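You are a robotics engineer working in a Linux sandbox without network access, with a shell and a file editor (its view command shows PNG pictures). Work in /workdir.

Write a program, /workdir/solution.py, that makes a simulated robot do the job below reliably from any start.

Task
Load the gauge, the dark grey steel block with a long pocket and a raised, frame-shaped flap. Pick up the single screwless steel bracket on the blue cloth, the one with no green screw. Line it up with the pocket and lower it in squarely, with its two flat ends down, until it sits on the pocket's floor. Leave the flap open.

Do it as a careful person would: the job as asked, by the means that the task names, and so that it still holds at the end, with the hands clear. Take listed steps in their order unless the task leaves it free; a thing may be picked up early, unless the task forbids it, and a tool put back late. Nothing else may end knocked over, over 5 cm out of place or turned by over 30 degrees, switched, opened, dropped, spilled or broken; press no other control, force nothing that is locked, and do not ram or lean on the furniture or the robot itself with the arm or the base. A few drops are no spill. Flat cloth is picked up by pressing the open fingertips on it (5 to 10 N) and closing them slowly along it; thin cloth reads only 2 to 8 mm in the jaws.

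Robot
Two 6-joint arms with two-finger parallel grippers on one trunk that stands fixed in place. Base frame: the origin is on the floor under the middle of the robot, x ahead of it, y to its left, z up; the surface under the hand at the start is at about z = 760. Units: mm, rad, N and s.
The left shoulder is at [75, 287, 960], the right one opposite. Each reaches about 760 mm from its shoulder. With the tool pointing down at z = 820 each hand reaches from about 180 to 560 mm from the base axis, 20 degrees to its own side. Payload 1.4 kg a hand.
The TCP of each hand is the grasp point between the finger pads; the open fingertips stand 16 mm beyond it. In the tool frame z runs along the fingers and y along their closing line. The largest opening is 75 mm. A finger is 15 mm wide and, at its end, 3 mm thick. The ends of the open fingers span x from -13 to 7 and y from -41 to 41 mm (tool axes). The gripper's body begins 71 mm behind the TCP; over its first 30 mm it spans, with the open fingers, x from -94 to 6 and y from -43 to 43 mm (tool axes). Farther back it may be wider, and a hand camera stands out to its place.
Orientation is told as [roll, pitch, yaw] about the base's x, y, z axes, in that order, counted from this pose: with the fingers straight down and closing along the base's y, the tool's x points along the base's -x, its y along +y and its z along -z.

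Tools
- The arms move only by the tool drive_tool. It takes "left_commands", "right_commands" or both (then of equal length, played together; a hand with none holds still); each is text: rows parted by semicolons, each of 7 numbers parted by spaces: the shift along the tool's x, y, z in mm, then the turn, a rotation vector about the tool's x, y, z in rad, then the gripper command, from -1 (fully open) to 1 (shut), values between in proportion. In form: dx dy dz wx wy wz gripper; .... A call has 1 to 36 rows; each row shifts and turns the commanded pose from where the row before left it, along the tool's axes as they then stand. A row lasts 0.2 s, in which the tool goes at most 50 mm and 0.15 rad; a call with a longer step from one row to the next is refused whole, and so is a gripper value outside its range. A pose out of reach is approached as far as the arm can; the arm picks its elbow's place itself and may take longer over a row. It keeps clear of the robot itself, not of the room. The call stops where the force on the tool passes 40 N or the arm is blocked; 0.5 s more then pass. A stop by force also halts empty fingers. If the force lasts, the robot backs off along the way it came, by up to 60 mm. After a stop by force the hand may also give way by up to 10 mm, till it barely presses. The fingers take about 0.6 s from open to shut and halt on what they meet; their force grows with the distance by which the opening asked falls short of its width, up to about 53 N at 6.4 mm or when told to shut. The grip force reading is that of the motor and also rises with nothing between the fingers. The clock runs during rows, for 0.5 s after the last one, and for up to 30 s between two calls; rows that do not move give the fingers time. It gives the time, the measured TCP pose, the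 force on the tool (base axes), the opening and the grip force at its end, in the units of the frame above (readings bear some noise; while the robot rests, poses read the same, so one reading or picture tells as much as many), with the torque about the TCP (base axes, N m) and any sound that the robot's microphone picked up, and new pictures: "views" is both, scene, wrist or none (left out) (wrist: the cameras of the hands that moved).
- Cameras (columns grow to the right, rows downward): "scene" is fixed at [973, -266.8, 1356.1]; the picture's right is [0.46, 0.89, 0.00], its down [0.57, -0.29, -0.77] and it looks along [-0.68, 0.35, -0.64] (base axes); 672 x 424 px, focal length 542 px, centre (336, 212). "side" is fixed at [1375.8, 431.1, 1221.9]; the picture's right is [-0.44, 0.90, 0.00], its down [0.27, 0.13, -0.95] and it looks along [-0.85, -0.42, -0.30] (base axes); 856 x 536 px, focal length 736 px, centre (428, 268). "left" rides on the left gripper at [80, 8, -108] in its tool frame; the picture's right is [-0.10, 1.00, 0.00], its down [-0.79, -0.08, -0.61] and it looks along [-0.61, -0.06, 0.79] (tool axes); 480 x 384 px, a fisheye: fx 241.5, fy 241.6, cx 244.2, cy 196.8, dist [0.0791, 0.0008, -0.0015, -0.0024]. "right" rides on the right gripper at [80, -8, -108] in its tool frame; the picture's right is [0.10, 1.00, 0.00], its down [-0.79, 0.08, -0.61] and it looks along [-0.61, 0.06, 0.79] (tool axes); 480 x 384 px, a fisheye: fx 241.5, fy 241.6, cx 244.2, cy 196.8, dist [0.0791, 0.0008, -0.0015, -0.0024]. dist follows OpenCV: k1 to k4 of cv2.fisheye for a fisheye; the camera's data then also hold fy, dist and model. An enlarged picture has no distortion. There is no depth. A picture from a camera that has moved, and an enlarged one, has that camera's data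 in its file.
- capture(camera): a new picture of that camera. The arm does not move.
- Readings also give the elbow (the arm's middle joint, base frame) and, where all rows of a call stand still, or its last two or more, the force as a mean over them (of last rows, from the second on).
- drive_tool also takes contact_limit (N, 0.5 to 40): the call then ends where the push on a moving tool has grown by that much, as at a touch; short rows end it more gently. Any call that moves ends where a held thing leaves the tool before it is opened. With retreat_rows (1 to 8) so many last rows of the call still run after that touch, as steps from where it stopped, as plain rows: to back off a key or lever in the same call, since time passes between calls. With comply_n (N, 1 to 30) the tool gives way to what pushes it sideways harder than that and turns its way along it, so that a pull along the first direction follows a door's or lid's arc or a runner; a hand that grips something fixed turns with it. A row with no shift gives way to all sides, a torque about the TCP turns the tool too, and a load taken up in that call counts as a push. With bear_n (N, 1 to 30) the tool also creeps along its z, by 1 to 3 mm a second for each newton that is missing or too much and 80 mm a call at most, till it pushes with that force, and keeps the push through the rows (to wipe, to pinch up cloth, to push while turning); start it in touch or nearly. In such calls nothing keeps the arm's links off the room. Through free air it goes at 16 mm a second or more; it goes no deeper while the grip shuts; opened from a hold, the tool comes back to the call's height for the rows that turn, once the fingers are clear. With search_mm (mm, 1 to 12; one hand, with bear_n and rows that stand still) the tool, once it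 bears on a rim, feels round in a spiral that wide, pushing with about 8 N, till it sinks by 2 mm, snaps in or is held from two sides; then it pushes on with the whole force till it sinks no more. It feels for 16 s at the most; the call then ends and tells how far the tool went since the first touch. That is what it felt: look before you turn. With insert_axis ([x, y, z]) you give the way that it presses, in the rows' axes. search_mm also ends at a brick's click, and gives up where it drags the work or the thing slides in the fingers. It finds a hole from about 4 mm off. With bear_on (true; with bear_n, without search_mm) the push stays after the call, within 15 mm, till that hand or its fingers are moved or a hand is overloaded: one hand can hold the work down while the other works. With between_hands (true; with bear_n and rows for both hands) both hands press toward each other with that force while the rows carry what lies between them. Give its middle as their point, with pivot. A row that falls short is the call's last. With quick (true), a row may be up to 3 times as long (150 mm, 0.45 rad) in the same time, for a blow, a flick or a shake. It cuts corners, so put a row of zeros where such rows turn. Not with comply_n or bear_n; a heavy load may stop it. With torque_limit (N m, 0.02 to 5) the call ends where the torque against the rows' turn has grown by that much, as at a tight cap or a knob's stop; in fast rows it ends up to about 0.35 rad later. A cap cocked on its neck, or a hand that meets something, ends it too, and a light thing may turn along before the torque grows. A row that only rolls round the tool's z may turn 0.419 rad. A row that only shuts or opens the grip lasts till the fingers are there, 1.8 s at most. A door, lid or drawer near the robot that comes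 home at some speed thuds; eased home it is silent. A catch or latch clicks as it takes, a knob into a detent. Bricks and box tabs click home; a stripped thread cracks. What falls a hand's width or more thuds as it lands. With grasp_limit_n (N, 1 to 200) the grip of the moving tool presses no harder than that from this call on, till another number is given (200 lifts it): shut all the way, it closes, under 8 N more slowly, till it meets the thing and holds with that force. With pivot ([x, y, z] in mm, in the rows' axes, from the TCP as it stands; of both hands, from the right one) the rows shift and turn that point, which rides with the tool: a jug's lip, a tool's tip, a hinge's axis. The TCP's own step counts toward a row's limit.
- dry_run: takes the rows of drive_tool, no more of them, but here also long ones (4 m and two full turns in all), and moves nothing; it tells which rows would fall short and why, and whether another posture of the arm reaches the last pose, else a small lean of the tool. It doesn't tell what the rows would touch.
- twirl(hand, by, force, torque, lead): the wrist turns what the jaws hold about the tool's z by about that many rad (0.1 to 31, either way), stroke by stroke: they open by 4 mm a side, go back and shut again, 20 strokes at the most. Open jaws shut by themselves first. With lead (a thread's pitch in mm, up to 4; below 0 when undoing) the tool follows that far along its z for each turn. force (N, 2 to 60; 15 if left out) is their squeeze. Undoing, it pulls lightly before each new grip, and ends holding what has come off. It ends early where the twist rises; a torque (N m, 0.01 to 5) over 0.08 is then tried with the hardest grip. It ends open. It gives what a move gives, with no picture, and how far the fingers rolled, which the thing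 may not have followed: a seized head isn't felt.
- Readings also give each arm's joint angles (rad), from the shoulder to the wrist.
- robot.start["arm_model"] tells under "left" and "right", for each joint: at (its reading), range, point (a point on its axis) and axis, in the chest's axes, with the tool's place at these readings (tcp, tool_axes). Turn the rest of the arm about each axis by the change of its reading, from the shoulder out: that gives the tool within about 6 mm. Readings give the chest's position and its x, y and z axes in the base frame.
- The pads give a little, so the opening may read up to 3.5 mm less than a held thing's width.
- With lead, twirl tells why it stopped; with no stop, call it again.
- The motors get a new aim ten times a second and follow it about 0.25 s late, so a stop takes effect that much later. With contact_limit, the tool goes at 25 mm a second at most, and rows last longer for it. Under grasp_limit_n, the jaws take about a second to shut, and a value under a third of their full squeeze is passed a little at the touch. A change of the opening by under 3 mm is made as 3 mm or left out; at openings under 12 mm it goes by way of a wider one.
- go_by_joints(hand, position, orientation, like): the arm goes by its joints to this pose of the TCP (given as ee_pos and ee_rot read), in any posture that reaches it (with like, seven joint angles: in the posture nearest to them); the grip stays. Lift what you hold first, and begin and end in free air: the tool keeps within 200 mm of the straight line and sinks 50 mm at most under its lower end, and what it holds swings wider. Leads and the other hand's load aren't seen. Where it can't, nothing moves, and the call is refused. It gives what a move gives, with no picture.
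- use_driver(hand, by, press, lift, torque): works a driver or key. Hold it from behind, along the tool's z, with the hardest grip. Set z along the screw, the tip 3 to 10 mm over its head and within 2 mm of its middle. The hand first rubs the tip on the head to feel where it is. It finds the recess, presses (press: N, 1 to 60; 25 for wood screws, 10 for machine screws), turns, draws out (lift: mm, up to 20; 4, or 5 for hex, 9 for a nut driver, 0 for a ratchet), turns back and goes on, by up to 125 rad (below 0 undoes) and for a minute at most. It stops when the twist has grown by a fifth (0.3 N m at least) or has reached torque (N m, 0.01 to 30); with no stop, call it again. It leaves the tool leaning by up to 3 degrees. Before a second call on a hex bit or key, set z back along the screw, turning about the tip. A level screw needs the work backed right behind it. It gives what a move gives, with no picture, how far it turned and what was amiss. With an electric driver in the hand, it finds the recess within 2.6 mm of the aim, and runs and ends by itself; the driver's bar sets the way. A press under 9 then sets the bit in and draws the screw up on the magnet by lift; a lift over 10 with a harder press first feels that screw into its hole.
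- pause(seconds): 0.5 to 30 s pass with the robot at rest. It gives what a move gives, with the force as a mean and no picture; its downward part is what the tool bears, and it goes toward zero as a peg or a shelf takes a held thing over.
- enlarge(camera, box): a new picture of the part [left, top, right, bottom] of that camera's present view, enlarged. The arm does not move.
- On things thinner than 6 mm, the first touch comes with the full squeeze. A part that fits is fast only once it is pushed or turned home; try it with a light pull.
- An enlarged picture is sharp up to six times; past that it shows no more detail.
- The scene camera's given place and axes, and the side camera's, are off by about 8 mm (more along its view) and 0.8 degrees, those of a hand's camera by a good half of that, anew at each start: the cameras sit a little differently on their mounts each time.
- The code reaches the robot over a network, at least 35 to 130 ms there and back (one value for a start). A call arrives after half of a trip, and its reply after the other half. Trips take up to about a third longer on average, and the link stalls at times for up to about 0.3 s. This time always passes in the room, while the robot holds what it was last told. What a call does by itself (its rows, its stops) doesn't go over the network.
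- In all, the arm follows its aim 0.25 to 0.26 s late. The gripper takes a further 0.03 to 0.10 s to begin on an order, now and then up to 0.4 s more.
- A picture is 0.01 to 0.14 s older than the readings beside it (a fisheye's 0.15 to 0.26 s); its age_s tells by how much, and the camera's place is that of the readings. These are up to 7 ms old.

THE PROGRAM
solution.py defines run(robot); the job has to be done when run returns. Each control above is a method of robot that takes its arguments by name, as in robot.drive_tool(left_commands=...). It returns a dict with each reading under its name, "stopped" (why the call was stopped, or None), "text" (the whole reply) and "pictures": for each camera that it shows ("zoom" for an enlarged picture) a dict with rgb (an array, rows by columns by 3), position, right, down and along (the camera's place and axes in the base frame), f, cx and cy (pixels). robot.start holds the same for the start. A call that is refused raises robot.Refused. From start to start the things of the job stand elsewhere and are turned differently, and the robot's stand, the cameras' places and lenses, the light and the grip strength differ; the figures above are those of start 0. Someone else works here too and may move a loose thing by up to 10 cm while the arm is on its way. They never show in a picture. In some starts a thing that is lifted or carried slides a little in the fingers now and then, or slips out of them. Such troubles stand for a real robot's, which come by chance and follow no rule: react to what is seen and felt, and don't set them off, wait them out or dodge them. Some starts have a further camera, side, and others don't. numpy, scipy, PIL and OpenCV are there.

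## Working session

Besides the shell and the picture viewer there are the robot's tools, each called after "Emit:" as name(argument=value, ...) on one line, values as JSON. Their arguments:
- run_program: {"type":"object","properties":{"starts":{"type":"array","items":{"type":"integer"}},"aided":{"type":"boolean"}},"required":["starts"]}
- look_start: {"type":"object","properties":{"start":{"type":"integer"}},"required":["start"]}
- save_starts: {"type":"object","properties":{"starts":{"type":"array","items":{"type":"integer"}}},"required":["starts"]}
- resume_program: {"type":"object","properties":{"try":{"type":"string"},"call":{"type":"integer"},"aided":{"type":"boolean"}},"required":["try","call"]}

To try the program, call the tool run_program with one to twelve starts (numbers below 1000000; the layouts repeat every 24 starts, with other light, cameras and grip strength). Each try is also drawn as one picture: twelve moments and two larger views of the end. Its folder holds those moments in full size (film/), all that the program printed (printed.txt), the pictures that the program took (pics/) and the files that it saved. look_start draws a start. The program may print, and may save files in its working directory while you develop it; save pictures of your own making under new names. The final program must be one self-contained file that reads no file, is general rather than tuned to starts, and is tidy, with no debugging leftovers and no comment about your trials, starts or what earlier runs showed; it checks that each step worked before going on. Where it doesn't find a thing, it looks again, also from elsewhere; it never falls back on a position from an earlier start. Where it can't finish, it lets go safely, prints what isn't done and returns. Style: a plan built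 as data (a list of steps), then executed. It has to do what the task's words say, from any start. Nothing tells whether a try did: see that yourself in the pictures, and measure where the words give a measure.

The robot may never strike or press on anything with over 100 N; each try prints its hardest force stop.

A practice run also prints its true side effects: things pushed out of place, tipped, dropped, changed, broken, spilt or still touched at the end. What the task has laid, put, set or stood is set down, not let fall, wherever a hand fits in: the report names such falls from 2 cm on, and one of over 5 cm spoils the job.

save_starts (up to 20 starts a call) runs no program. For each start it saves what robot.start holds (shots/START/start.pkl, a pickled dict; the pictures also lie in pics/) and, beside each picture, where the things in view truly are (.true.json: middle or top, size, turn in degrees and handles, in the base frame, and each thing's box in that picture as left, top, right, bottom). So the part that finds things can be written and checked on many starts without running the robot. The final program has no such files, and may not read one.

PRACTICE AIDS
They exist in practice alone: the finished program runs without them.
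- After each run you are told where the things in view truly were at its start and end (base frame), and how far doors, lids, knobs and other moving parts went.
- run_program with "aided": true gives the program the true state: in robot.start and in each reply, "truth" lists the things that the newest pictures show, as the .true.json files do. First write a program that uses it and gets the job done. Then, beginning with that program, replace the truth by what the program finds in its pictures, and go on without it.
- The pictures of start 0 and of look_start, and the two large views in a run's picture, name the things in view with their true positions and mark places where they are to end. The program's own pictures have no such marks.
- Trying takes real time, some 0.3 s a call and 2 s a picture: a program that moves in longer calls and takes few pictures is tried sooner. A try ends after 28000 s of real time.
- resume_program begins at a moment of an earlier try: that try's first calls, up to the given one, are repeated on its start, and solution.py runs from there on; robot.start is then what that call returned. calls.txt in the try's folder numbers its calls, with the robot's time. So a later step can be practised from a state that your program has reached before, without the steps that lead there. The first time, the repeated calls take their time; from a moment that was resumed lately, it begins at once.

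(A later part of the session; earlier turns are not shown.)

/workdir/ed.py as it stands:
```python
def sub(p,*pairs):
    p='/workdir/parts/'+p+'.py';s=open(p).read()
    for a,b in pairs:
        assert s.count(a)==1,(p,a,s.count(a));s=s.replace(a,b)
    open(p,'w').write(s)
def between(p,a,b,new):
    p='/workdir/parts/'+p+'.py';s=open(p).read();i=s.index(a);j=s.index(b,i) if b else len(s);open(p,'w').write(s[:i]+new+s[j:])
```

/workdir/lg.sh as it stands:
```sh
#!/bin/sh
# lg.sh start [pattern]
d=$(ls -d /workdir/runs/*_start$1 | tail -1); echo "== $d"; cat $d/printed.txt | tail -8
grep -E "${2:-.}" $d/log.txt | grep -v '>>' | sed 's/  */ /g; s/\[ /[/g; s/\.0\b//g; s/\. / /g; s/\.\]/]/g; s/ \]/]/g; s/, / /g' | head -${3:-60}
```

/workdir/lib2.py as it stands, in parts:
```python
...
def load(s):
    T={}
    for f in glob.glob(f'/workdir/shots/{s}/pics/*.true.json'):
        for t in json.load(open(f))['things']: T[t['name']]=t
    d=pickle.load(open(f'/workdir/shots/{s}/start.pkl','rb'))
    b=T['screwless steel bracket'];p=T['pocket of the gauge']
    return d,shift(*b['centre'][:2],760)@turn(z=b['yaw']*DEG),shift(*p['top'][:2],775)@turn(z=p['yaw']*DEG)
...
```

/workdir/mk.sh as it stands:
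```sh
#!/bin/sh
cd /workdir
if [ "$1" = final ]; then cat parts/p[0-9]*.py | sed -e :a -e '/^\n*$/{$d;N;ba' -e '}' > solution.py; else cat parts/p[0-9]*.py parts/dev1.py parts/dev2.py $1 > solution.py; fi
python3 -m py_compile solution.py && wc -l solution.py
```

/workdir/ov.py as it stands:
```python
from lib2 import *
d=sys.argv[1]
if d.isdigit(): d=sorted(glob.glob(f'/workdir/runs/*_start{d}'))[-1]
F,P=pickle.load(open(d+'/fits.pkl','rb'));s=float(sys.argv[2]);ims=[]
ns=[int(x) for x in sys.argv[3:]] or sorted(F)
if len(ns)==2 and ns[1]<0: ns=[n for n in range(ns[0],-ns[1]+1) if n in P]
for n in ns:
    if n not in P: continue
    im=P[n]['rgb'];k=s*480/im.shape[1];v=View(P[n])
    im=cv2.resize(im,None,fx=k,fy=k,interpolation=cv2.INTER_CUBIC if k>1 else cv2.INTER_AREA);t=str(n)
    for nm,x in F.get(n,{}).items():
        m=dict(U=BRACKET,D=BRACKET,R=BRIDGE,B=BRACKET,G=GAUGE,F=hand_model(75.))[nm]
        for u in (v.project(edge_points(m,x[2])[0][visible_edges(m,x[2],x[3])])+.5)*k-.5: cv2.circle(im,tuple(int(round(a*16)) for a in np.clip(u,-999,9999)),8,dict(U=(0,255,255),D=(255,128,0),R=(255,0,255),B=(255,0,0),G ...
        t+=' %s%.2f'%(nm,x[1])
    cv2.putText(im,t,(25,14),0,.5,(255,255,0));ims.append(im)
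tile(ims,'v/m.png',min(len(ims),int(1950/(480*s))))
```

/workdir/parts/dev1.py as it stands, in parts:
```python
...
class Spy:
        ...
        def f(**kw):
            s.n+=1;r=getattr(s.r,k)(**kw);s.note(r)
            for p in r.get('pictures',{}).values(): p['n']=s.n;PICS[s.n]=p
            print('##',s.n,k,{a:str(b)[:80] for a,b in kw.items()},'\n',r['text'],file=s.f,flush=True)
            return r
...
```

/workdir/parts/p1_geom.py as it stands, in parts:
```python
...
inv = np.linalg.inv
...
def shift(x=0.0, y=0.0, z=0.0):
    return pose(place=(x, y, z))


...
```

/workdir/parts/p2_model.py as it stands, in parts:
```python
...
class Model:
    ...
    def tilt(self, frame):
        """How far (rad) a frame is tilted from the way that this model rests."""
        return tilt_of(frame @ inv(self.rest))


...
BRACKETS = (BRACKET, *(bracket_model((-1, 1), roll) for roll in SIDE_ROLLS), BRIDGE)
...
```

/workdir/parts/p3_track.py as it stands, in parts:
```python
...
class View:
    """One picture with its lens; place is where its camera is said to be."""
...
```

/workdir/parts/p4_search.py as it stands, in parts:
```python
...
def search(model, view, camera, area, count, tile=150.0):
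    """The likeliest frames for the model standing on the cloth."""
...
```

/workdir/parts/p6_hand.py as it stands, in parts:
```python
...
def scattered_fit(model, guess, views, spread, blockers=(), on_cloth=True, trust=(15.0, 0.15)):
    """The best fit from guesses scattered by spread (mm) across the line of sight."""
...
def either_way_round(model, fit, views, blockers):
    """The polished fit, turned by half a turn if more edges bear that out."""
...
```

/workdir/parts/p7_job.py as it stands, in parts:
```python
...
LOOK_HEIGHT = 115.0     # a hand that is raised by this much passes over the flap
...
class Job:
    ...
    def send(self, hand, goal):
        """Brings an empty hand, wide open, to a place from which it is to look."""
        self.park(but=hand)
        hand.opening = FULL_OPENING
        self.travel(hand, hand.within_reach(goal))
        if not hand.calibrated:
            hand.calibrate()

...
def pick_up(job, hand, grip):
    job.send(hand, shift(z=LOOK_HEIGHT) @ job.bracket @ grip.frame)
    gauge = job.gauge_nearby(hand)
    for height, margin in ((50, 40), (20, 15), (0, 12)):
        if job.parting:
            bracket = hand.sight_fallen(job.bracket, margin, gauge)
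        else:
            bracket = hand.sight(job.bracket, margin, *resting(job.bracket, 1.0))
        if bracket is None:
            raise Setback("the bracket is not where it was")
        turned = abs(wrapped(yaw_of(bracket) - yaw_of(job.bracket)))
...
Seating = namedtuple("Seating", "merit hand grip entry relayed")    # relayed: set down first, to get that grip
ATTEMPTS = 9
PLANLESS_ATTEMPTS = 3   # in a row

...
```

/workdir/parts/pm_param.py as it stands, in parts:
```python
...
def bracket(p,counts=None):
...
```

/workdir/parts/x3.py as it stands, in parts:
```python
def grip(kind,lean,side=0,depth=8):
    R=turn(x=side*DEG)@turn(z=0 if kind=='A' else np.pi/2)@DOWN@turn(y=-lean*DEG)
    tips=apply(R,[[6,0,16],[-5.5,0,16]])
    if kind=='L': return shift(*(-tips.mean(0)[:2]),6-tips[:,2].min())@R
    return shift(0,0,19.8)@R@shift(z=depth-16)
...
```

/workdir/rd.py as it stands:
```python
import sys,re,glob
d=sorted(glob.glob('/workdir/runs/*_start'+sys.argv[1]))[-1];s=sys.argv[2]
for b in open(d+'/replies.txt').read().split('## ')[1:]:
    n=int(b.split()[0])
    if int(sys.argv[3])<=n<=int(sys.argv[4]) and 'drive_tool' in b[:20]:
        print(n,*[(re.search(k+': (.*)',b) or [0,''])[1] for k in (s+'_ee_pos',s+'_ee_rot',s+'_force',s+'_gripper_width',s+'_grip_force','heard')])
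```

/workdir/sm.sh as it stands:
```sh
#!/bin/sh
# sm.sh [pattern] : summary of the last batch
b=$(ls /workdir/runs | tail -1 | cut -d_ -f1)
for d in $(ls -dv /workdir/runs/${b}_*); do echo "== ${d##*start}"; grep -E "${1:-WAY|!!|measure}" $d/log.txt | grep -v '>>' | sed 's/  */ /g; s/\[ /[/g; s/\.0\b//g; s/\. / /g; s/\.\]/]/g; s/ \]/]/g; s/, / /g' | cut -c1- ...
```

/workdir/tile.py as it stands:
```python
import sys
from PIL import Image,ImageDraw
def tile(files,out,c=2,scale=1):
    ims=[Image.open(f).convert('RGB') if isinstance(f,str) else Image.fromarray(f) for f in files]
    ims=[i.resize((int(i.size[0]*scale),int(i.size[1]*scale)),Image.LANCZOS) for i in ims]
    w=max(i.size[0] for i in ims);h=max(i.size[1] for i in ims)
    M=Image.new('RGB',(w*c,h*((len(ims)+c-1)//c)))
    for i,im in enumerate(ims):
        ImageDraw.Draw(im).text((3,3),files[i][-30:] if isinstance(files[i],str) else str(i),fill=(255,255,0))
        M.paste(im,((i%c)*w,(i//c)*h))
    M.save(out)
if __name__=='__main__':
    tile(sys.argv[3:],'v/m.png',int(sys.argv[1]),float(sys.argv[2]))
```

Emit:
run_program(starts=[1261,1263,1266,1267,1270,1271,1254,1265], aided=true)

```text
start 1261: the program ran to its end; ended at 226 s after 149 calls; force stops 0; side effects: none; picture: runs/036_start1261/film.png
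truly, at the start (base frame, mm): screwless steel bracket middle [372.0, 92.0, 770.0], turned 62.0 degrees; pocket of the gauge top [389.0, -151.0, 769.0], turned -172.0 degrees; flap of the gauge middle [394.0, -184.0, 821.0], turned to 100.0 degrees (shut 0.0, open 100.0); steel pocket gauge middle [388.0, -147.0, 772.0], turned -172.0 degrees; brown liner paper middle [420.0, 400.0, 760.0], its own corners [[557.0, 239.0, 760.0], [533.0, 578.0, 760.0], [283.0, 561.0, 760.0], [307.0, 222.0, 760.0]], 100% lying open
truly, at the end (base frame, mm): screwless steel bracket middle [389.0, -151.0, 780.0], turned -172.0 degrees; pocket of the gauge top [389.0, -151.0, 769.0], turned -172.0 degrees; brown liner paper middle [420.0, 400.0, 760.0], its own corners [[557.0, 239.0, 760.0], [533.0, 578.0, 760.0], [283.0, 561.0, 760.0], [307.0, 222.0, 760.0]], 100% lying open; flap of the gauge middle [394.0, -184.0, 821.0], turned to 100.0 degrees (shut 0.0, open 100.0); steel pocket gauge middle [388.0, -147.0, 772.0], turned -172.0 degrees; cream rag middle [540.0, -543.0, 777.0], its own corners [[533.0, -566.0, 761.0], [449.0, -557.0, 779.0], [533.0, -414.0, 761.0], [624.0, -553.0, 761.0]], 35% lying open
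truly, parts that move: flap of the gauge turns from 0 (shut) to 100 (open) degrees: 100 at the start, 100 to 100 on the way, 100 at the end

start 1263: the program ran to its end; ended at 249 s after 169 calls; force stops 0; side effects: none; picture: runs/036_start1263/film.png
truly, at the start (base frame, mm): screwless steel bracket middle [430.0, 90.0, 770.0], turned 19.0 degrees; pocket of the gauge top [396.0, -121.0, 769.0], turned -122.0 degrees; flap of the gauge middle [425.0, -139.0, 821.0], turned to 100.0 degrees (shut 0.0, open 100.0); steel pocket gauge middle [393.0, -119.0, 772.0], turned -122.0 degrees; brown liner paper middle [420.0, 400.0, 760.0], its own corners [[557.0, 239.0, 760.0], [533.0, 578.0, 760.0], [283.0, 561.0, 760.0], [307.0, 222.0, 760.0]], 100% lying open
truly, at the end (base frame, mm): screwless steel bracket middle [396.0, -121.0, 780.0], turned 58.0 degrees; pocket of the gauge top [396.0, -121.0, 769.0], turned -122.0 degrees; brown liner paper middle [420.0, 400.0, 760.0], its own corners [[557.0, 239.0, 760.0], [533.0, 578.0, 760.0], [283.0, 561.0, 760.0], [307.0, 222.0, 760.0]], 100% lying open; flap of the gauge middle [425.0, -139.0, 821.0], turned to 100.0 degrees (shut 0.0, open 100.0); steel pocket gauge middle [393.0, -119.0, 772.0], turned -122.0 degrees; cream rag middle [540.0, -543.0, 777.0], its own corners [[533.0, -566.0, 761.0], [449.0, -557.0, 779.0], [533.0, -414.0, 761.0], [624.0, -553.0, 761.0]], 35% lying open
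truly, parts that move: flap of the gauge turns from 0 (shut) to 100 (open) degrees: 100 at the start, 100 to 100 on the way, 100 at the end

start 1266: the program ran to its end; ended at 660 s after 395 calls; force stops 0; side effects: none; picture: runs/036_start1266/film.png
truly, at the start (base frame, mm): screwless steel bracket middle [429.0, 103.0, 770.0], turned 9.0 degrees; pocket of the gauge top [460.0, -71.0, 769.0], turned -57.0 degrees; flap of the gauge middle [489.0, -53.0, 821.0], turned to 100.0 degrees (shut 0.0, open 100.0); steel pocket gauge middle [457.0, -73.0, 772.0], turned -57.0 degrees; brown liner paper middle [420.0, 350.0, 760.0], its own corners [[556.0, 189.0, 760.0], [533.0, 529.0, 760.0], [283.0, 511.0, 760.0], [307.0, 172.0, 760.0]], 100% lying open
truly, at the end (base frame, mm): screwless steel bracket middle [460.0, -71.0, 780.0], turned 123.0 degrees; pocket of the gauge top [460.0, -71.0, 769.0], turned -57.0 degrees; brown liner paper middle [420.0, 350.0, 760.0], its own corners [[556.0, 189.0, 760.0], [533.0, 529.0, 760.0], [283.0, 511.0, 760.0], [307.0, 172.0, 760.0]], 100% lying open; cream rag middle [540.0, -593.0, 777.0], its own corners [[533.0, -616.0, 761.0], [449.0, -606.0, 779.0], [533.0, -463.0, 761.0], [624.0, -603.0, 761.0]], 35% lying open; steel pocket gauge middle [457.0, -73.0, 772.0], turned -57.0 degrees; flap of the gauge middle [489.0, -53.0, 821.0], turned to 100.0 degrees (shut 0.0, open 100.0)
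truly, parts that move: flap of the gauge turns from 0 (shut) to 100 (open) degrees: 100 at the start, 100 to 100 on the way, 100 at the end
Could not pick up the bracket: the left hand stopped: stopped in row 5 (left hand): the held thing left the tool; the commanded pose is now the measured one.
Could not pick up the bracket: the bracket is not where it was.
Could not pick up the bracket: the bracket is not where it was.
Could not pick up the bracket: the bracket is not where it was.
Could not pick up the bracket: the bracket is not where it was.

start 1267: the program ran to its end; ended at 292 s after 176 calls; force stops 0; side effects: none; picture: runs/036_start1267/film.png
truly, at the start (base frame, mm): screwless steel bracket middle [407.0, 118.0, 770.0], turned 6.0 degrees; pocket of the gauge top [401.0, -61.0, 769.0], turned -76.0 degrees; flap of the gauge middle [434.0, -53.0, 821.0], turned to 100.0 degrees (shut 0.0, open 100.0); steel pocket gauge middle [397.0, -62.0, 772.0], turned -76.0 degrees; brown liner paper middle [420.0, 400.0, 760.0], its own corners [[557.0, 239.0, 760.0], [533.0, 578.0, 760.0], [283.0, 561.0, 760.0], [307.0, 222.0, 760.0]], 100% lying open
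truly, at the end (base frame, mm): screwless steel bracket middle [401.0, -61.0, 780.0], turned -76.0 degrees; pocket of the gauge top [401.0, -61.0, 769.0], turned -76.0 degrees; brown liner paper middle [420.0, 400.0, 760.0], its own corners [[557.0, 239.0, 760.0], [533.0, 578.0, 760.0], [283.0, 561.0, 760.0], [307.0, 222.0, 760.0]], 100% lying open; cream rag middle [540.0, -543.0, 777.0], its own corners [[533.0, -566.0, 761.0], [449.0, -557.0, 779.0], [533.0, -414.0, 761.0], [624.0, -553.0, 761.0]], 35% lying open; flap of the gauge middle [434.0, -53.0, 821.0], turned to 100.0 degrees (shut 0.0, open 100.0); steel pocket gauge middle [397.0, -62.0, 772.0], turned -76.0 degrees
truly, parts that move: flap of the gauge turns from 0 (shut) to 100 (open) degrees: 100 at the start, 100 to 100 on the way, 100 at the end
Could not pick up the bracket: the bracket needs another grip.

start 1270: the program ran to its end; ended at 248 s after 187 calls; force stops 0; side effects: none; picture: runs/036_start1270/film.png
truly, at the start (base frame, mm): screwless steel bracket middle [446.0, 86.0, 770.0], turned 99.0 degrees; pocket of the gauge top [422.0, -218.0, 769.0], turned -47.0 degrees; flap of the gauge middle [447.0, -195.0, 821.0], turned to 100.0 degrees (shut 0.0, open 100.0); steel pocket gauge middle [419.0, -221.0, 772.0], turned -47.0 degrees; brown liner paper middle [420.0, 350.0, 760.0], its own corners [[557.0, 189.0, 760.0], [533.0, 528.0, 760.0], [283.0, 511.0, 760.0], [307.0, 172.0, 760.0]], 100% lying open
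truly, at the end (base frame, mm): screwless steel bracket middle [422.0, -218.0, 780.0], turned -47.0 degrees; pocket of the gauge top [422.0, -218.0, 769.0], turned -47.0 degrees; brown liner paper middle [420.0, 350.0, 760.0], its own corners [[557.0, 189.0, 760.0], [533.0, 528.0, 760.0], [283.0, 511.0, 760.0], [307.0, 172.0, 760.0]], 100% lying open; flap of the gauge middle [447.0, -195.0, 821.0], turned to 100.0 degrees (shut 0.0, open 100.0); steel pocket gauge middle [419.0, -221.0, 772.0], turned -47.0 degrees; cream rag middle [540.0, -593.0, 777.0], its own corners [[533.0, -616.0, 761.0], [449.0, -607.0, 779.0], [533.0, -464.0, 761.0], [624.0, -603.0, 761.0]], 35% lying open
truly, parts that move: flap of the gauge turns from 0 (shut) to 100 (open) degrees: 100 at the start, 100 to 100 on the way, 100 at the end

start 1271: the program ran to its end; ended at 303 s after 200 calls; force stops 0; side effects: none; picture: runs/036_start1271/film.png
truly, at the start (base frame, mm): screwless steel bracket middle [464.0, -88.0, 770.0], turned 6.0 degrees; pocket of the gauge top [464.0, -314.0, 769.0], turned 102.0 degrees; flap of the gauge middle [431.0, -321.0, 821.0], turned to 100.0 degrees (shut 0.0, open 100.0); steel pocket gauge middle [468.0, -313.0, 772.0], turned 102.0 degrees
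truly, at the end (base frame, mm): screwless steel bracket middle [464.0, -314.0, 780.0], turned -78.0 degrees; pocket of the gauge top [464.0, -314.0, 769.0], turned 102.0 degrees; flap of the gauge middle [431.0, -321.0, 821.0], turned to 100.0 degrees (shut 0.0, open 100.0); steel pocket gauge middle [468.0, -313.0, 772.0], turned 102.0 degrees; brown liner paper middle [470.0, 400.0, 760.0], its own corners [[607.0, 239.0, 760.0], [583.0, 578.0, 760.0], [333.0, 561.0, 760.0], [357.0, 222.0, 760.0]], 100% lying open; cream rag middle [590.0, -543.0, 777.0], its own corners [[583.0, -566.0, 761.0], [499.0, -557.0, 779.0], [583.0, -414.0, 761.0], [674.0, -553.0, 761.0]], 35% lying open
truly, parts that move: flap of the gauge turns from 0 (shut) to 100 (open) degrees: 100 at the start, 100 to 100 on the way, 100 at the end
Could not pick up the bracket: the bracket is not where it was.

start 1254: the program ran to its end; ended at 255 s after 168 calls; force stops 0; side effects: none; picture: runs/036_start1254/film.png
truly, at the start (base frame, mm): screwless steel bracket middle [430.0, 66.0, 770.0], turned 161.0 degrees; pocket of the gauge top [454.0, -38.0, 769.0], turned 19.0 degrees; flap of the gauge middle [443.0, -6.0, 821.0], turned to 100.0 degrees (shut 0.0, open 100.0); steel pocket gauge middle [455.0, -42.0, 772.0], turned 19.0 degrees; brown liner paper middle [470.0, 400.0, 760.0], its own corners [[606.0, 239.0, 760.0], [583.0, 579.0, 760.0], [333.0, 561.0, 760.0], [357.0, 222.0, 760.0]], 100% lying open
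truly, at the end (base frame, mm): screwless steel bracket middle [454.0, -37.0, 780.0], turned 19.0 degrees; pocket of the gauge top [454.0, -38.0, 769.0], turned 19.0 degrees; brown liner paper middle [470.0, 400.0, 760.0], its own corners [[606.0, 239.0, 760.0], [583.0, 579.0, 760.0], [333.0, 561.0, 760.0], [357.0, 222.0, 760.0]], 100% lying open; cream rag middle [590.0, -543.0, 777.0], its own corners [[583.0, -566.0, 761.0], [499.0, -556.0, 779.0], [583.0, -413.0, 761.0], [674.0, -553.0, 761.0]], 35% lying open; flap of the gauge middle [443.0, -6.0, 821.0], turned to 100.0 degrees (shut 0.0, open 100.0); steel pocket gauge middle [455.0, -42.0, 772.0], turned 19.0 degrees
truly, parts that move: flap of the gauge turns from 0 (shut) to 100 (open) degrees: 100 at the start, 100 to 100 on the way, 100 at the end

start 1265: the program ran to its end; ended at 255 s after 167 calls; force stops 0; side effects: none; picture: runs/036_start1265/film.png
truly, at the start (base frame, mm): screwless steel bracket middle [487.0, -17.0, 770.0], turned -98.0 degrees; pocket of the gauge top [346.0, -228.0, 769.0], turned 53.0 degrees; flap of the gauge middle [319.0, -208.0, 821.0], turned to 100.0 degrees (shut 0.0, open 100.0); steel pocket gauge middle [349.0, -230.0, 772.0], turned 53.0 degrees; brown liner paper middle [370.0, 450.0, 760.0], its own corners [[507.0, 289.0, 760.0], [483.0, 628.0, 760.0], [233.0, 611.0, 760.0], [257.0, 272.0, 760.0]], 100% lying open; cream rag middle [490.0, -493.0, 777.0], its own corners [[483.0, -516.0, 761.0], [399.0, -507.0, 779.0], [483.0, -364.0, 761.0], [574.0, -503.0, 761.0]], 35% lying open
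truly, at the end (base frame, mm): screwless steel bracket middle [346.0, -228.0, 780.0], turned 53.0 degrees; pocket of the gauge top [346.0, -228.0, 769.0], turned 53.0 degrees; flap of the gauge middle [319.0, -208.0, 821.0], turned to 100.0 degrees (shut 0.0, open 100.0); brown liner paper middle [370.0, 450.0, 760.0], its own corners [[507.0, 289.0, 760.0], [483.0, 628.0, 760.0], [233.0, 611.0, 760.0], [257.0, 272.0, 760.0]], 100% lying open; steel pocket gauge middle [349.0, -230.0, 772.0], turned 53.0 degrees; cream rag middle [490.0, -493.0, 777.0], its own corners [[483.0, -516.0, 761.0], [399.0, -507.0, 779.0], [483.0, -364.0, 761.0], [574.0, -503.0, 761.0]], 35% lying open
truly, parts that move: flap of the gauge turns from 0 (shut) to 100 (open) degrees: 100 at the start, 100 to 100 on the way, 100 at the end
```

```bash
cd /workdir && ./sm.sh 'LAID' | paste -s -d' ' | sed 's/==/\n/g'; ./lg.sh 1266 'plan (p|s|G)|<< (set|pick)|!!|LAID|sight|fallen|afar|byhand' 75 | tail -n +7 | cut -c1-150
```

```text
 1254 50 LAID ([506 175 774] -2 105 [755 792]) 
 1261 39 LAID ([427 133 770] -175 120 [751 789]) 
 1263 42 LAID ([398 101 770] 163 120 [751 789]) 
 1265 39 LAID ([512 54 774] 1 105 [755 792]) 
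 1266 42 LAID ([467 132 770] -175 120 [751 789]) 
 1267 38 LAID ([435 136 770] 161 120 [751 789]) 
 1270 42 LAID ([477 -23 770] 167 120 [751 789]) 
 1271 45 LAID ([475 14 770] -61 120 [751 789])
2 afar G0.93/558 [475 -73 -58]
4 afar B0.99/412 [445 98 9]
9 sight left G0.93/569 [-12.6 0.6 1.1] bias [0.6 0.5 -2.7]
10 sight left B0.97/451 [-17.1 4.9 1.2] bias [1.5 0.6 -2.8]
13 sight left B1.00/485 [-0.4 1.6 0.2] bias [1.4 0.8 -2.9]
16 sight left B0.99/434 [0.7 1.3 0.2] bias [1.5 0.8 -2.8]
24 << pick_up cpu 3.1 ([426 104 799] 9 1 [788 810])
41 << set_down cpu 0.1 ([467 132 770] -175 120 [751 789])
42 LAID ([467 132 770] -175 120 [751 789])
44 afar G0.86/538 [475 -73 -58]
67 afar U0.99/427 [465 124 -175]
 plan pick up the bracket ['left' 'grip w21 [-43 9 6 0 71 90] cost 1.43']
 plan set it down for a better grip ['left' '[390 80 760 0 0 120]']
 plan pick up the bracket ['right' 'grip w67 [0 9 22 0 -36 -90] cost 0.50']
 plan G [474.87 -72.66 775 0 0 -57.53] B [465.27 123.92 775.01 119 0 -175.31]
72 sight right G0.94/764 [-12.6 10.4 0.6] bias [-8.9 -0.1 2.9]
75 sight left G0.94/476 [0.5 -11 0.5] bias [-1 0.5 -2.7]
76 sight left U0.87/352 [1.8 -1.3 1] bias [0.4 0.9 -2.8]
79 sight left U0.95/438 [-0.5 -0.2 0.2] bias [0.7 1.2 -2.8]
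82 sight left U0.95/422 [0.2 0.3 -0] bias [0.7 1.2 -2.8]
96 !! pick_up Setback('the left hand stopped: stopped in row 5 (left hand): the held thing left the tool; the commanded pose is now the measured one')
102 afar G0.87/541 [462 -62 -57]
104 sight left G0.91/459 [0.3 -10.8 0.5] bias [-0.8 0.5 -2.7]
105 fallen left B0.98/403 [-181 119 -1 120 -0 -148] ([466 153 770] 155 120 [751 789])
 plan pick up the bracket ['left' 'grip w21 [43 8 -4 180 -51 90] cost 4.15']
 plan set it down for a better grip ['left' '[470 120 760 0 0 160]']
 plan pick up the bracket ['left' 'grip w21 [43 10 5 0 76 90] cost 1.61']
 plan set it down for a better grip ['left' '[350 -200 760 0 0 100]']
 plan pick up the bracket ['right' 'grip w12 [-12 -1 28 -6 -12 -179] cost 0.30']
 plan G [462.65 -73.09 775 -0 0 -56.42] B [461.62 143.48 774.37 119.69 -0.31 155.59]
110 sight right G0.95/791 [-2.4 14.2 0.3] bias [-4.4 -0.6 3.2]
113 sight left U0.96/422 [4.5 3.9 1.4] bias [0.4 0.6 -1.9]
116 sight left U0.97/424 [-1.2 0.4 -0.2] bias [1.1 0.7 -1.4]
119 sight left U0.98/410 [-0.5 0.1 -0] bias [1.3 0.9 -1.3]
129 << pick_up cpu 1.1 ([462 154 800] 155 120 [779 820])
145 << set_down cpu 0.2 ([475 125 770] 158 120 [751 789])
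147 sight left G0.95/530 [4.5 -9.6 0.5] bias [-1.5 -0.1 -3]
148 sight left U0.84/323 [2.8 5 -0.5] bias [-2.1 2.3 -4.4]
151 sight left U0.95/458 [-2.4 -3.9 0.1] bias [-1.1 0.4 -3.5]
154 sight left U0.96/443 [-1.1 -1.8 -0.2] bias [-0.6 0.5 -3.4]
168 << pick_up cpu 4.8 ([470 126 800] 158 120 [779 820])
186 << set_down cpu 1.2 ([374 -203 770] 101 120 [751 789])
189 sight right G0.86/183 [-3.9 -5.6 0] bias [-0.6 0.9 2.7]
190 sight right B0.23/91 R0.32/78 None bias [-0.6 0.9 2.7]
190 !! pick_up Setback('the bracket is not where it was') ([374 -203 770] 101 120 [751 789])
192 afar G0.87/544 [460 -59 -56]
198 afar U0.95/375 [368 -189 102]
 plan pick up the bracket ['right' 'grip w21 [-43 8 -4 180 -51 90] cost 4.15']
 plan set it down for a better grip ['right' '[390 -240 760 0 0 0]']
 plan pick up the bracket ['right' 'grip w21 [43 9 6 0 71 90] cost 1.43']
 plan set it down for a better grip ['right' '[390 -240 760 0 0 180]']
 plan pick up the bracket ['right' 'grip w12 [-12 -1 28 -6 -12 -179] cost 0.30']
 plan G [460.26 -58.91 775 0 -0 -56.09] B [368.24 -188.81 775.01 119 0 102.21]
203 sight right G1.00/802 [-0.7 -0.4 0] bias [-5 -0.8 3.4]
205 sight right G0.90/589 [2.1 -8.3 -0.3] bias [-3.7 0.9 2.6]
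206 sight right U0.94/419 [0.4 -11.7 -0.8] bias [-4.3 2.1 2.3]
209 sight right U0.95/419 [-1 -2.4 0.3] bias [-2.2 1.6 2.3]
212 sight right U0.96/411 [-0.5 -0.1 -0] bias [-1.6 1.5 2.3]
225 << pick_up cpu 3.5 ([373 -204 802] 101 121 [783 821])
242 << set_down cpu 0.2 ([393 -251 770] -1 120 [751 789])
244 sight right G0.82/618 [-5.2 -13.6 -1] bias [0.9 1.7 3.4]
245 sight right U0.67/267 None bias [0.9 1.7 3.4]
245 !! pick_up Setback('the bracket is not where it was') ([393 -251 770] -1 120 [751 789])
247 afar G0.87/544 [460 -59 -56]
253 afar U0.99/416 [394 -226 -0]
 plan pick up the bracket ['right' 'grip w21 [43 9 6 0 71 90] cost 1.43']
 plan set it down for a better grip ['right' '[390 -240 760 0 0 40]']
 plan pick up the bracket ['right' 'grip w12 [-16 1 28 -6 -12 1] cost 0.30']
 plan G [459.6 -59.29 775 0 -0 -56.08] B [390 -240 775.01 119 0 0]
256 sight right G0.94/783 [-0 -1.8 -0] bias [-5 -0.5 3.6]
258 sight right G0.82/633 [-4.9 -11.8 -1] bias [0.7 1.7 3.4]
259 sight right U0.59/224 None bias [0.7 1.7 3.4]
259 !! pick_up Setback('the bracket is not where it was') ([393 -251 770] -1 120 [751 789])
261 afar G0.86/535 [460 -61 -56]
267 afar U0.99/416 [394 -228 -0]
```

```bash
cd /workdir && python3 ov.py 1266 1.3 148 245 259; ./lg.sh 1266 'jaws' 12 | tail -n +7| cut -c1-100;  python3 rd.py 1266 left 169 186; python3 rd.py 1266 left 83 96
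```

```text
20 jaws B0.98/378 [-0.6 -0.5 0.1 -0.2 0.1 -0.2] 75.1
24 jaws B0.98/333 [0 -1.3 0.7 0.1 0 -0.1] 66.4
28 jaws B0.94/318 [0 0 -0 -0.1 -0 0] 66.4
92 jaws B0.92/395 [-0.2 0.6 -0.1 -0 0.1 -0.1] 36
126 jaws B0.96/377 [0.1 0.4 0.5 0 -0 -0.1] 36.2
129 jaws B0.97/373 [0.2 1.2 0.6 -0.3 -0.1 -0.2] 20
131 jaws B0.98/378 [0 0 -0.1 -0 0.1 0] 20
158 jaws B0.98/436 [0 -0.4 -0.4 -0.1 -0 0.1] 36
168 jaws B0.97/403 [0 1.9 0.5 -0.1 0.1 -0.2] 20
171 jaws B0.95/430 [0.1 -5.3 0.9 18.1 2.3 2] 19.7
222 jaws B0.96/395 [0.2 -0 -0.4 -0.1 0.2 -0.1] 36
225 jaws B0.99/390 [-0.1 -1.2 0 0.3 0.4 0.3] 20
169 [337.4, -120.2, 820.1] [-0.007, 0.328, -2.857] [-3.5, 10.9, -0.3] 19.7 23.7 
170 [340.9, -156.8, 820.7] [-0.001, 0.454, -2.955] [-1.6, 7.9, -0.2] 19.7 23.4 
172 [341.6, -160.0, 809.2] [0.017, 0.455, -2.952] [0.9, -0.2, 0.4] 19.7 23.9 
173 [341.3, -160.0, 805.9] [0.017, 0.455, -2.952] [0.5, -1.5, 1.3] 19.7 24.2 
174 [341.7, -159.6, 802.7] [0.016, 0.455, -2.953] [0.6, -0.5, 2.0] 19.7 23.3 
175 [341.8, -159.8, 799.6] [0.017, 0.455, -2.953] [0.8, 0.6, 3.4] 19.7 23.8 
176 [341.7, -159.8, 796.2] [0.016, 0.455, -2.953] [-0.6, -0.3, 1.1] 19.7 23.8 
177 [341.6, -159.9, 793.9] [0.016, 0.455, -2.953] [-0.2, -0.8, 1.1] 19.7 24.0 
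178 [341.5, -160.0, 790.9] [0.016, 0.455, -2.953] [-0.1, 0.6, 1.9] 19.7 23.8 
179 [341.5, -160.1, 788.1] [0.017, 0.457, -2.953] [0.2, 0.4, 2.3] 19.7 23.5 
180 [341.6, -160.0, 787.8] [0.018, 0.462, -2.953] [0.4, -2.0, 3.0] 19.7 23.9 
181 [341.6, -159.9, 787.6] [0.016, 0.464, -2.955] [-0.2, 0.4, 3.6] 19.7 23.3 
182 [342.2, -159.9, 787.6] [0.016, 0.468, -2.955] [-0.9, 0.8, 3.9] 19.7 23.7 
183 [343.2, -159.5, 788.5] [0.016, 0.471, -2.955] [-0.3, 0.5, -0.2] 19.7 24.3 
184 [343.2, -159.4, 788.5] [0.016, 0.471, -2.955] [-0.2, -0.2, 0.1] 34.8 0.1 
185 [328.9, -157.3, 807.9] [-0.007, 0.466, -2.966] [1.1, -2.4, -1.9] 34.8 0.1 
186 [348.8, -66.0, 917.3] [-0.016, -0.058, -2.96] [1.6, -3.6, 0.2] 34.8 0.1 
83 [511.1, 137.3, 787.6] [-0.058, -0.85, -1.424] [1.0, 0.4, 1.5] 36.0 0.1 
84 [509.7, 137.2, 781.4] [-0.061, -0.85, -1.421] [-1.3, 0.7, 1.8] 36.0 0.0 
85 [508.0, 137.3, 777.9] [-0.085, -0.85, -1.405] [4.0, 0.5, -0.8] 36.0 0.1 
86 [508.0, 137.0, 777.7] [-0.085, -0.85, -1.407] [0.1, 0.5, 0.4] 36.0 0.0 
87 [507.4, 136.5, 777.5] [-0.084, -0.854, -1.407] [2.8, 0.3, 0.1] 36.0 0.0 
88 [507.3, 136.9, 777.5] [-0.087, -0.852, -1.403] [0.4, -0.2, 0.0] 36.0 0.1 
89 [507.4, 136.5, 777.5] [-0.086, -0.852, -1.405] [0.4, -0.5, -1.0] 36.0 0.1 
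90 [506.4, 136.8, 777.3] [-0.084, -0.853, -1.407] [4.4, -0.9, -1.9] 36.0 0.1 
91 [505.8, 136.8, 777.3] [-0.089, -0.852, -1.403] [1.8, -0.5, -3.2] 36.0 0.0 
93 [506.8, 136.5, 778.8] [-0.087, -0.852, -1.405] [1.1, 0.1, -1.8] 36.0 0.0 
94 [508.4, 137.0, 781.4] [-0.085, -0.854, -1.4] [2.1, 0.3, -1.6] 36.0 0.1 
95 [508.9, 136.8, 782.1] [-0.082, -0.855, -1.403] [3.8, 0.3, 0.1] 19.7 27.1 
96 [505.3, 136.0, 814.1] [-0.11, -0.855, -1.382] [0.0, 0.2, 0.3] 0.0 40.6 
```

View /workdir/v/m.png

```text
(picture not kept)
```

```bash
cd /workdir && cat > e.py <<'E'
from ed import *
sub('p7_job',
("""    job.send(hand, shift(z=LOOK_HEIGHT) @ job.bracket @ grip.frame)
""","""    aside = 80 * job.bracket[:2, 2]     # a bracket on its side would show edge-on from straight above
    job.send(hand, shift(*aside, LOOK_HEIGHT) @ job.bracket @ grip.frame)
"""),
("ATTEMPTS = 9\n","ATTEMPTS = 12\n"))
E
python3 e.py
cat > t35.py <<'E'
from lib2 import *
part=int(sys.argv[1]);t0=time.time();N=0;top=[]
for d in sorted(glob.glob('runs/0[012]*/fits.pkl'))[::-1][part::2]:
    if time.time()-t0>480: break
    try: F,P=pickle.load(open(d,'rb'))
    except Exception: continue
    ns=[n for n in sorted(P) if n<45 and isinstance(F.get(n,{}),dict) and (('R' in F.get(n,{}) and F[n]['R'][1]>.8) or ('B' in F.get(n,{}) and .45<F[n]['B'][1]<.8)) and 'G' not in F[n]]
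    for n in ns[:3]:
        v=View(P[n]);T=v.place@(F[n].get('R') or F[n]['B'])[2]
        if abs(T[2,3]-760)>30: continue
        N+=1
        for m in BRACKETS[1:3]:
            for fr in search(m,v,v.place,[(c-40,c+40) for c in T[:2,3]],3):
                r=scattered_fit(m,inv(v.place)@fr,[v],5.0);f=either_way_round(m,r,[v],[])
                top.append((round(f.share,2),f.count,round(r.share,2),round(m.tilt(v.place@f.frame),2),d[5:-9],n,BRACKETS.index(m),{k:round(x[1],2) for k,x in F[n].items()}))
print(N,len(top))
for t in sorted([t for t in top if t[1]>110 and t[2]>.4 and t[3]<.3],key=lambda t:-t[0])[:8]: print(*t)
E
(python3 t35.py 0 > /tmp/a.txt 2>&1 & python3 t35.py 1 > /tmp/b.txt 2>&1; wait); cat /tmp/a.txt /tmp/b.txt | sed 's/np.float64//g' | cut -c1-150
```

```text
4 12
8 24
```

```bash
cd /workdir && ls runs/*/fits.pkl | wc -l; sed -i "s/\.45<F\[n\]\['B'\]\[1\]<\.8/.45<F[n]['B'][1]/; s/ns\[:3\]/ns[:2]/; s/>480/>300/; s/if t\[1\]>110 and t\[2\]>.4 and t\[3\]<.3/if t[1]>60/; s/)\[:8\]: print/)[:5]: print/" t35.py; (python3 t35.py 0 > /tmp/a.txt 2>&1 & python3 t35.py 1 > /tmp/b.txt 2>&1; wait); cat /tmp/a.txt /tmp/b.txt | sed 's/np.float64//g' | cut -c1-150; awk 'length>120' parts/p[0-9]*.py; ./mk.sh final; python3 -m pyflakes solution.py 2>&1 | head; mkdir -p bak/037; cp parts/*.py solution.py bak/037/; md5sum solution.py
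```

```text
158
140 503
0.7 334 0.55 2.28 021_start75 4 2 {'B': (0.95)}
0.69 334 0.6 0.34 026_start1222 4 1 {'B': (0.96)}
0.67 350 0.59 2.33 018_start95 4 1 {'B': (1.0)}
0.66 330 0.62 2.42 025_start1012 4 1 {'B': (0.98)}
0.66 329 0.62 2.42 024_start1012 4 1 {'B': (0.98)}
138 494
0.7 331 0.6 0.1 023_start104 4 1 {'B': (0.95)}
0.68 327 0.56 0.45 028_start147 5 1 {'B': (0.98)}
0.68 326 0.54 2.81 028_start147 5 2 {'B': (0.98)}
0.68 310 0.51 2.4 021_start80 4 2 {'B': (0.98)}
0.68 322 0.32 2.72 019_start59 4 2 {'B': (0.99)}
1734 solution.py
python3.13: No module named pyflakes
95ffd0d8af4fcc64872a904f55b559f7  solution.py
```

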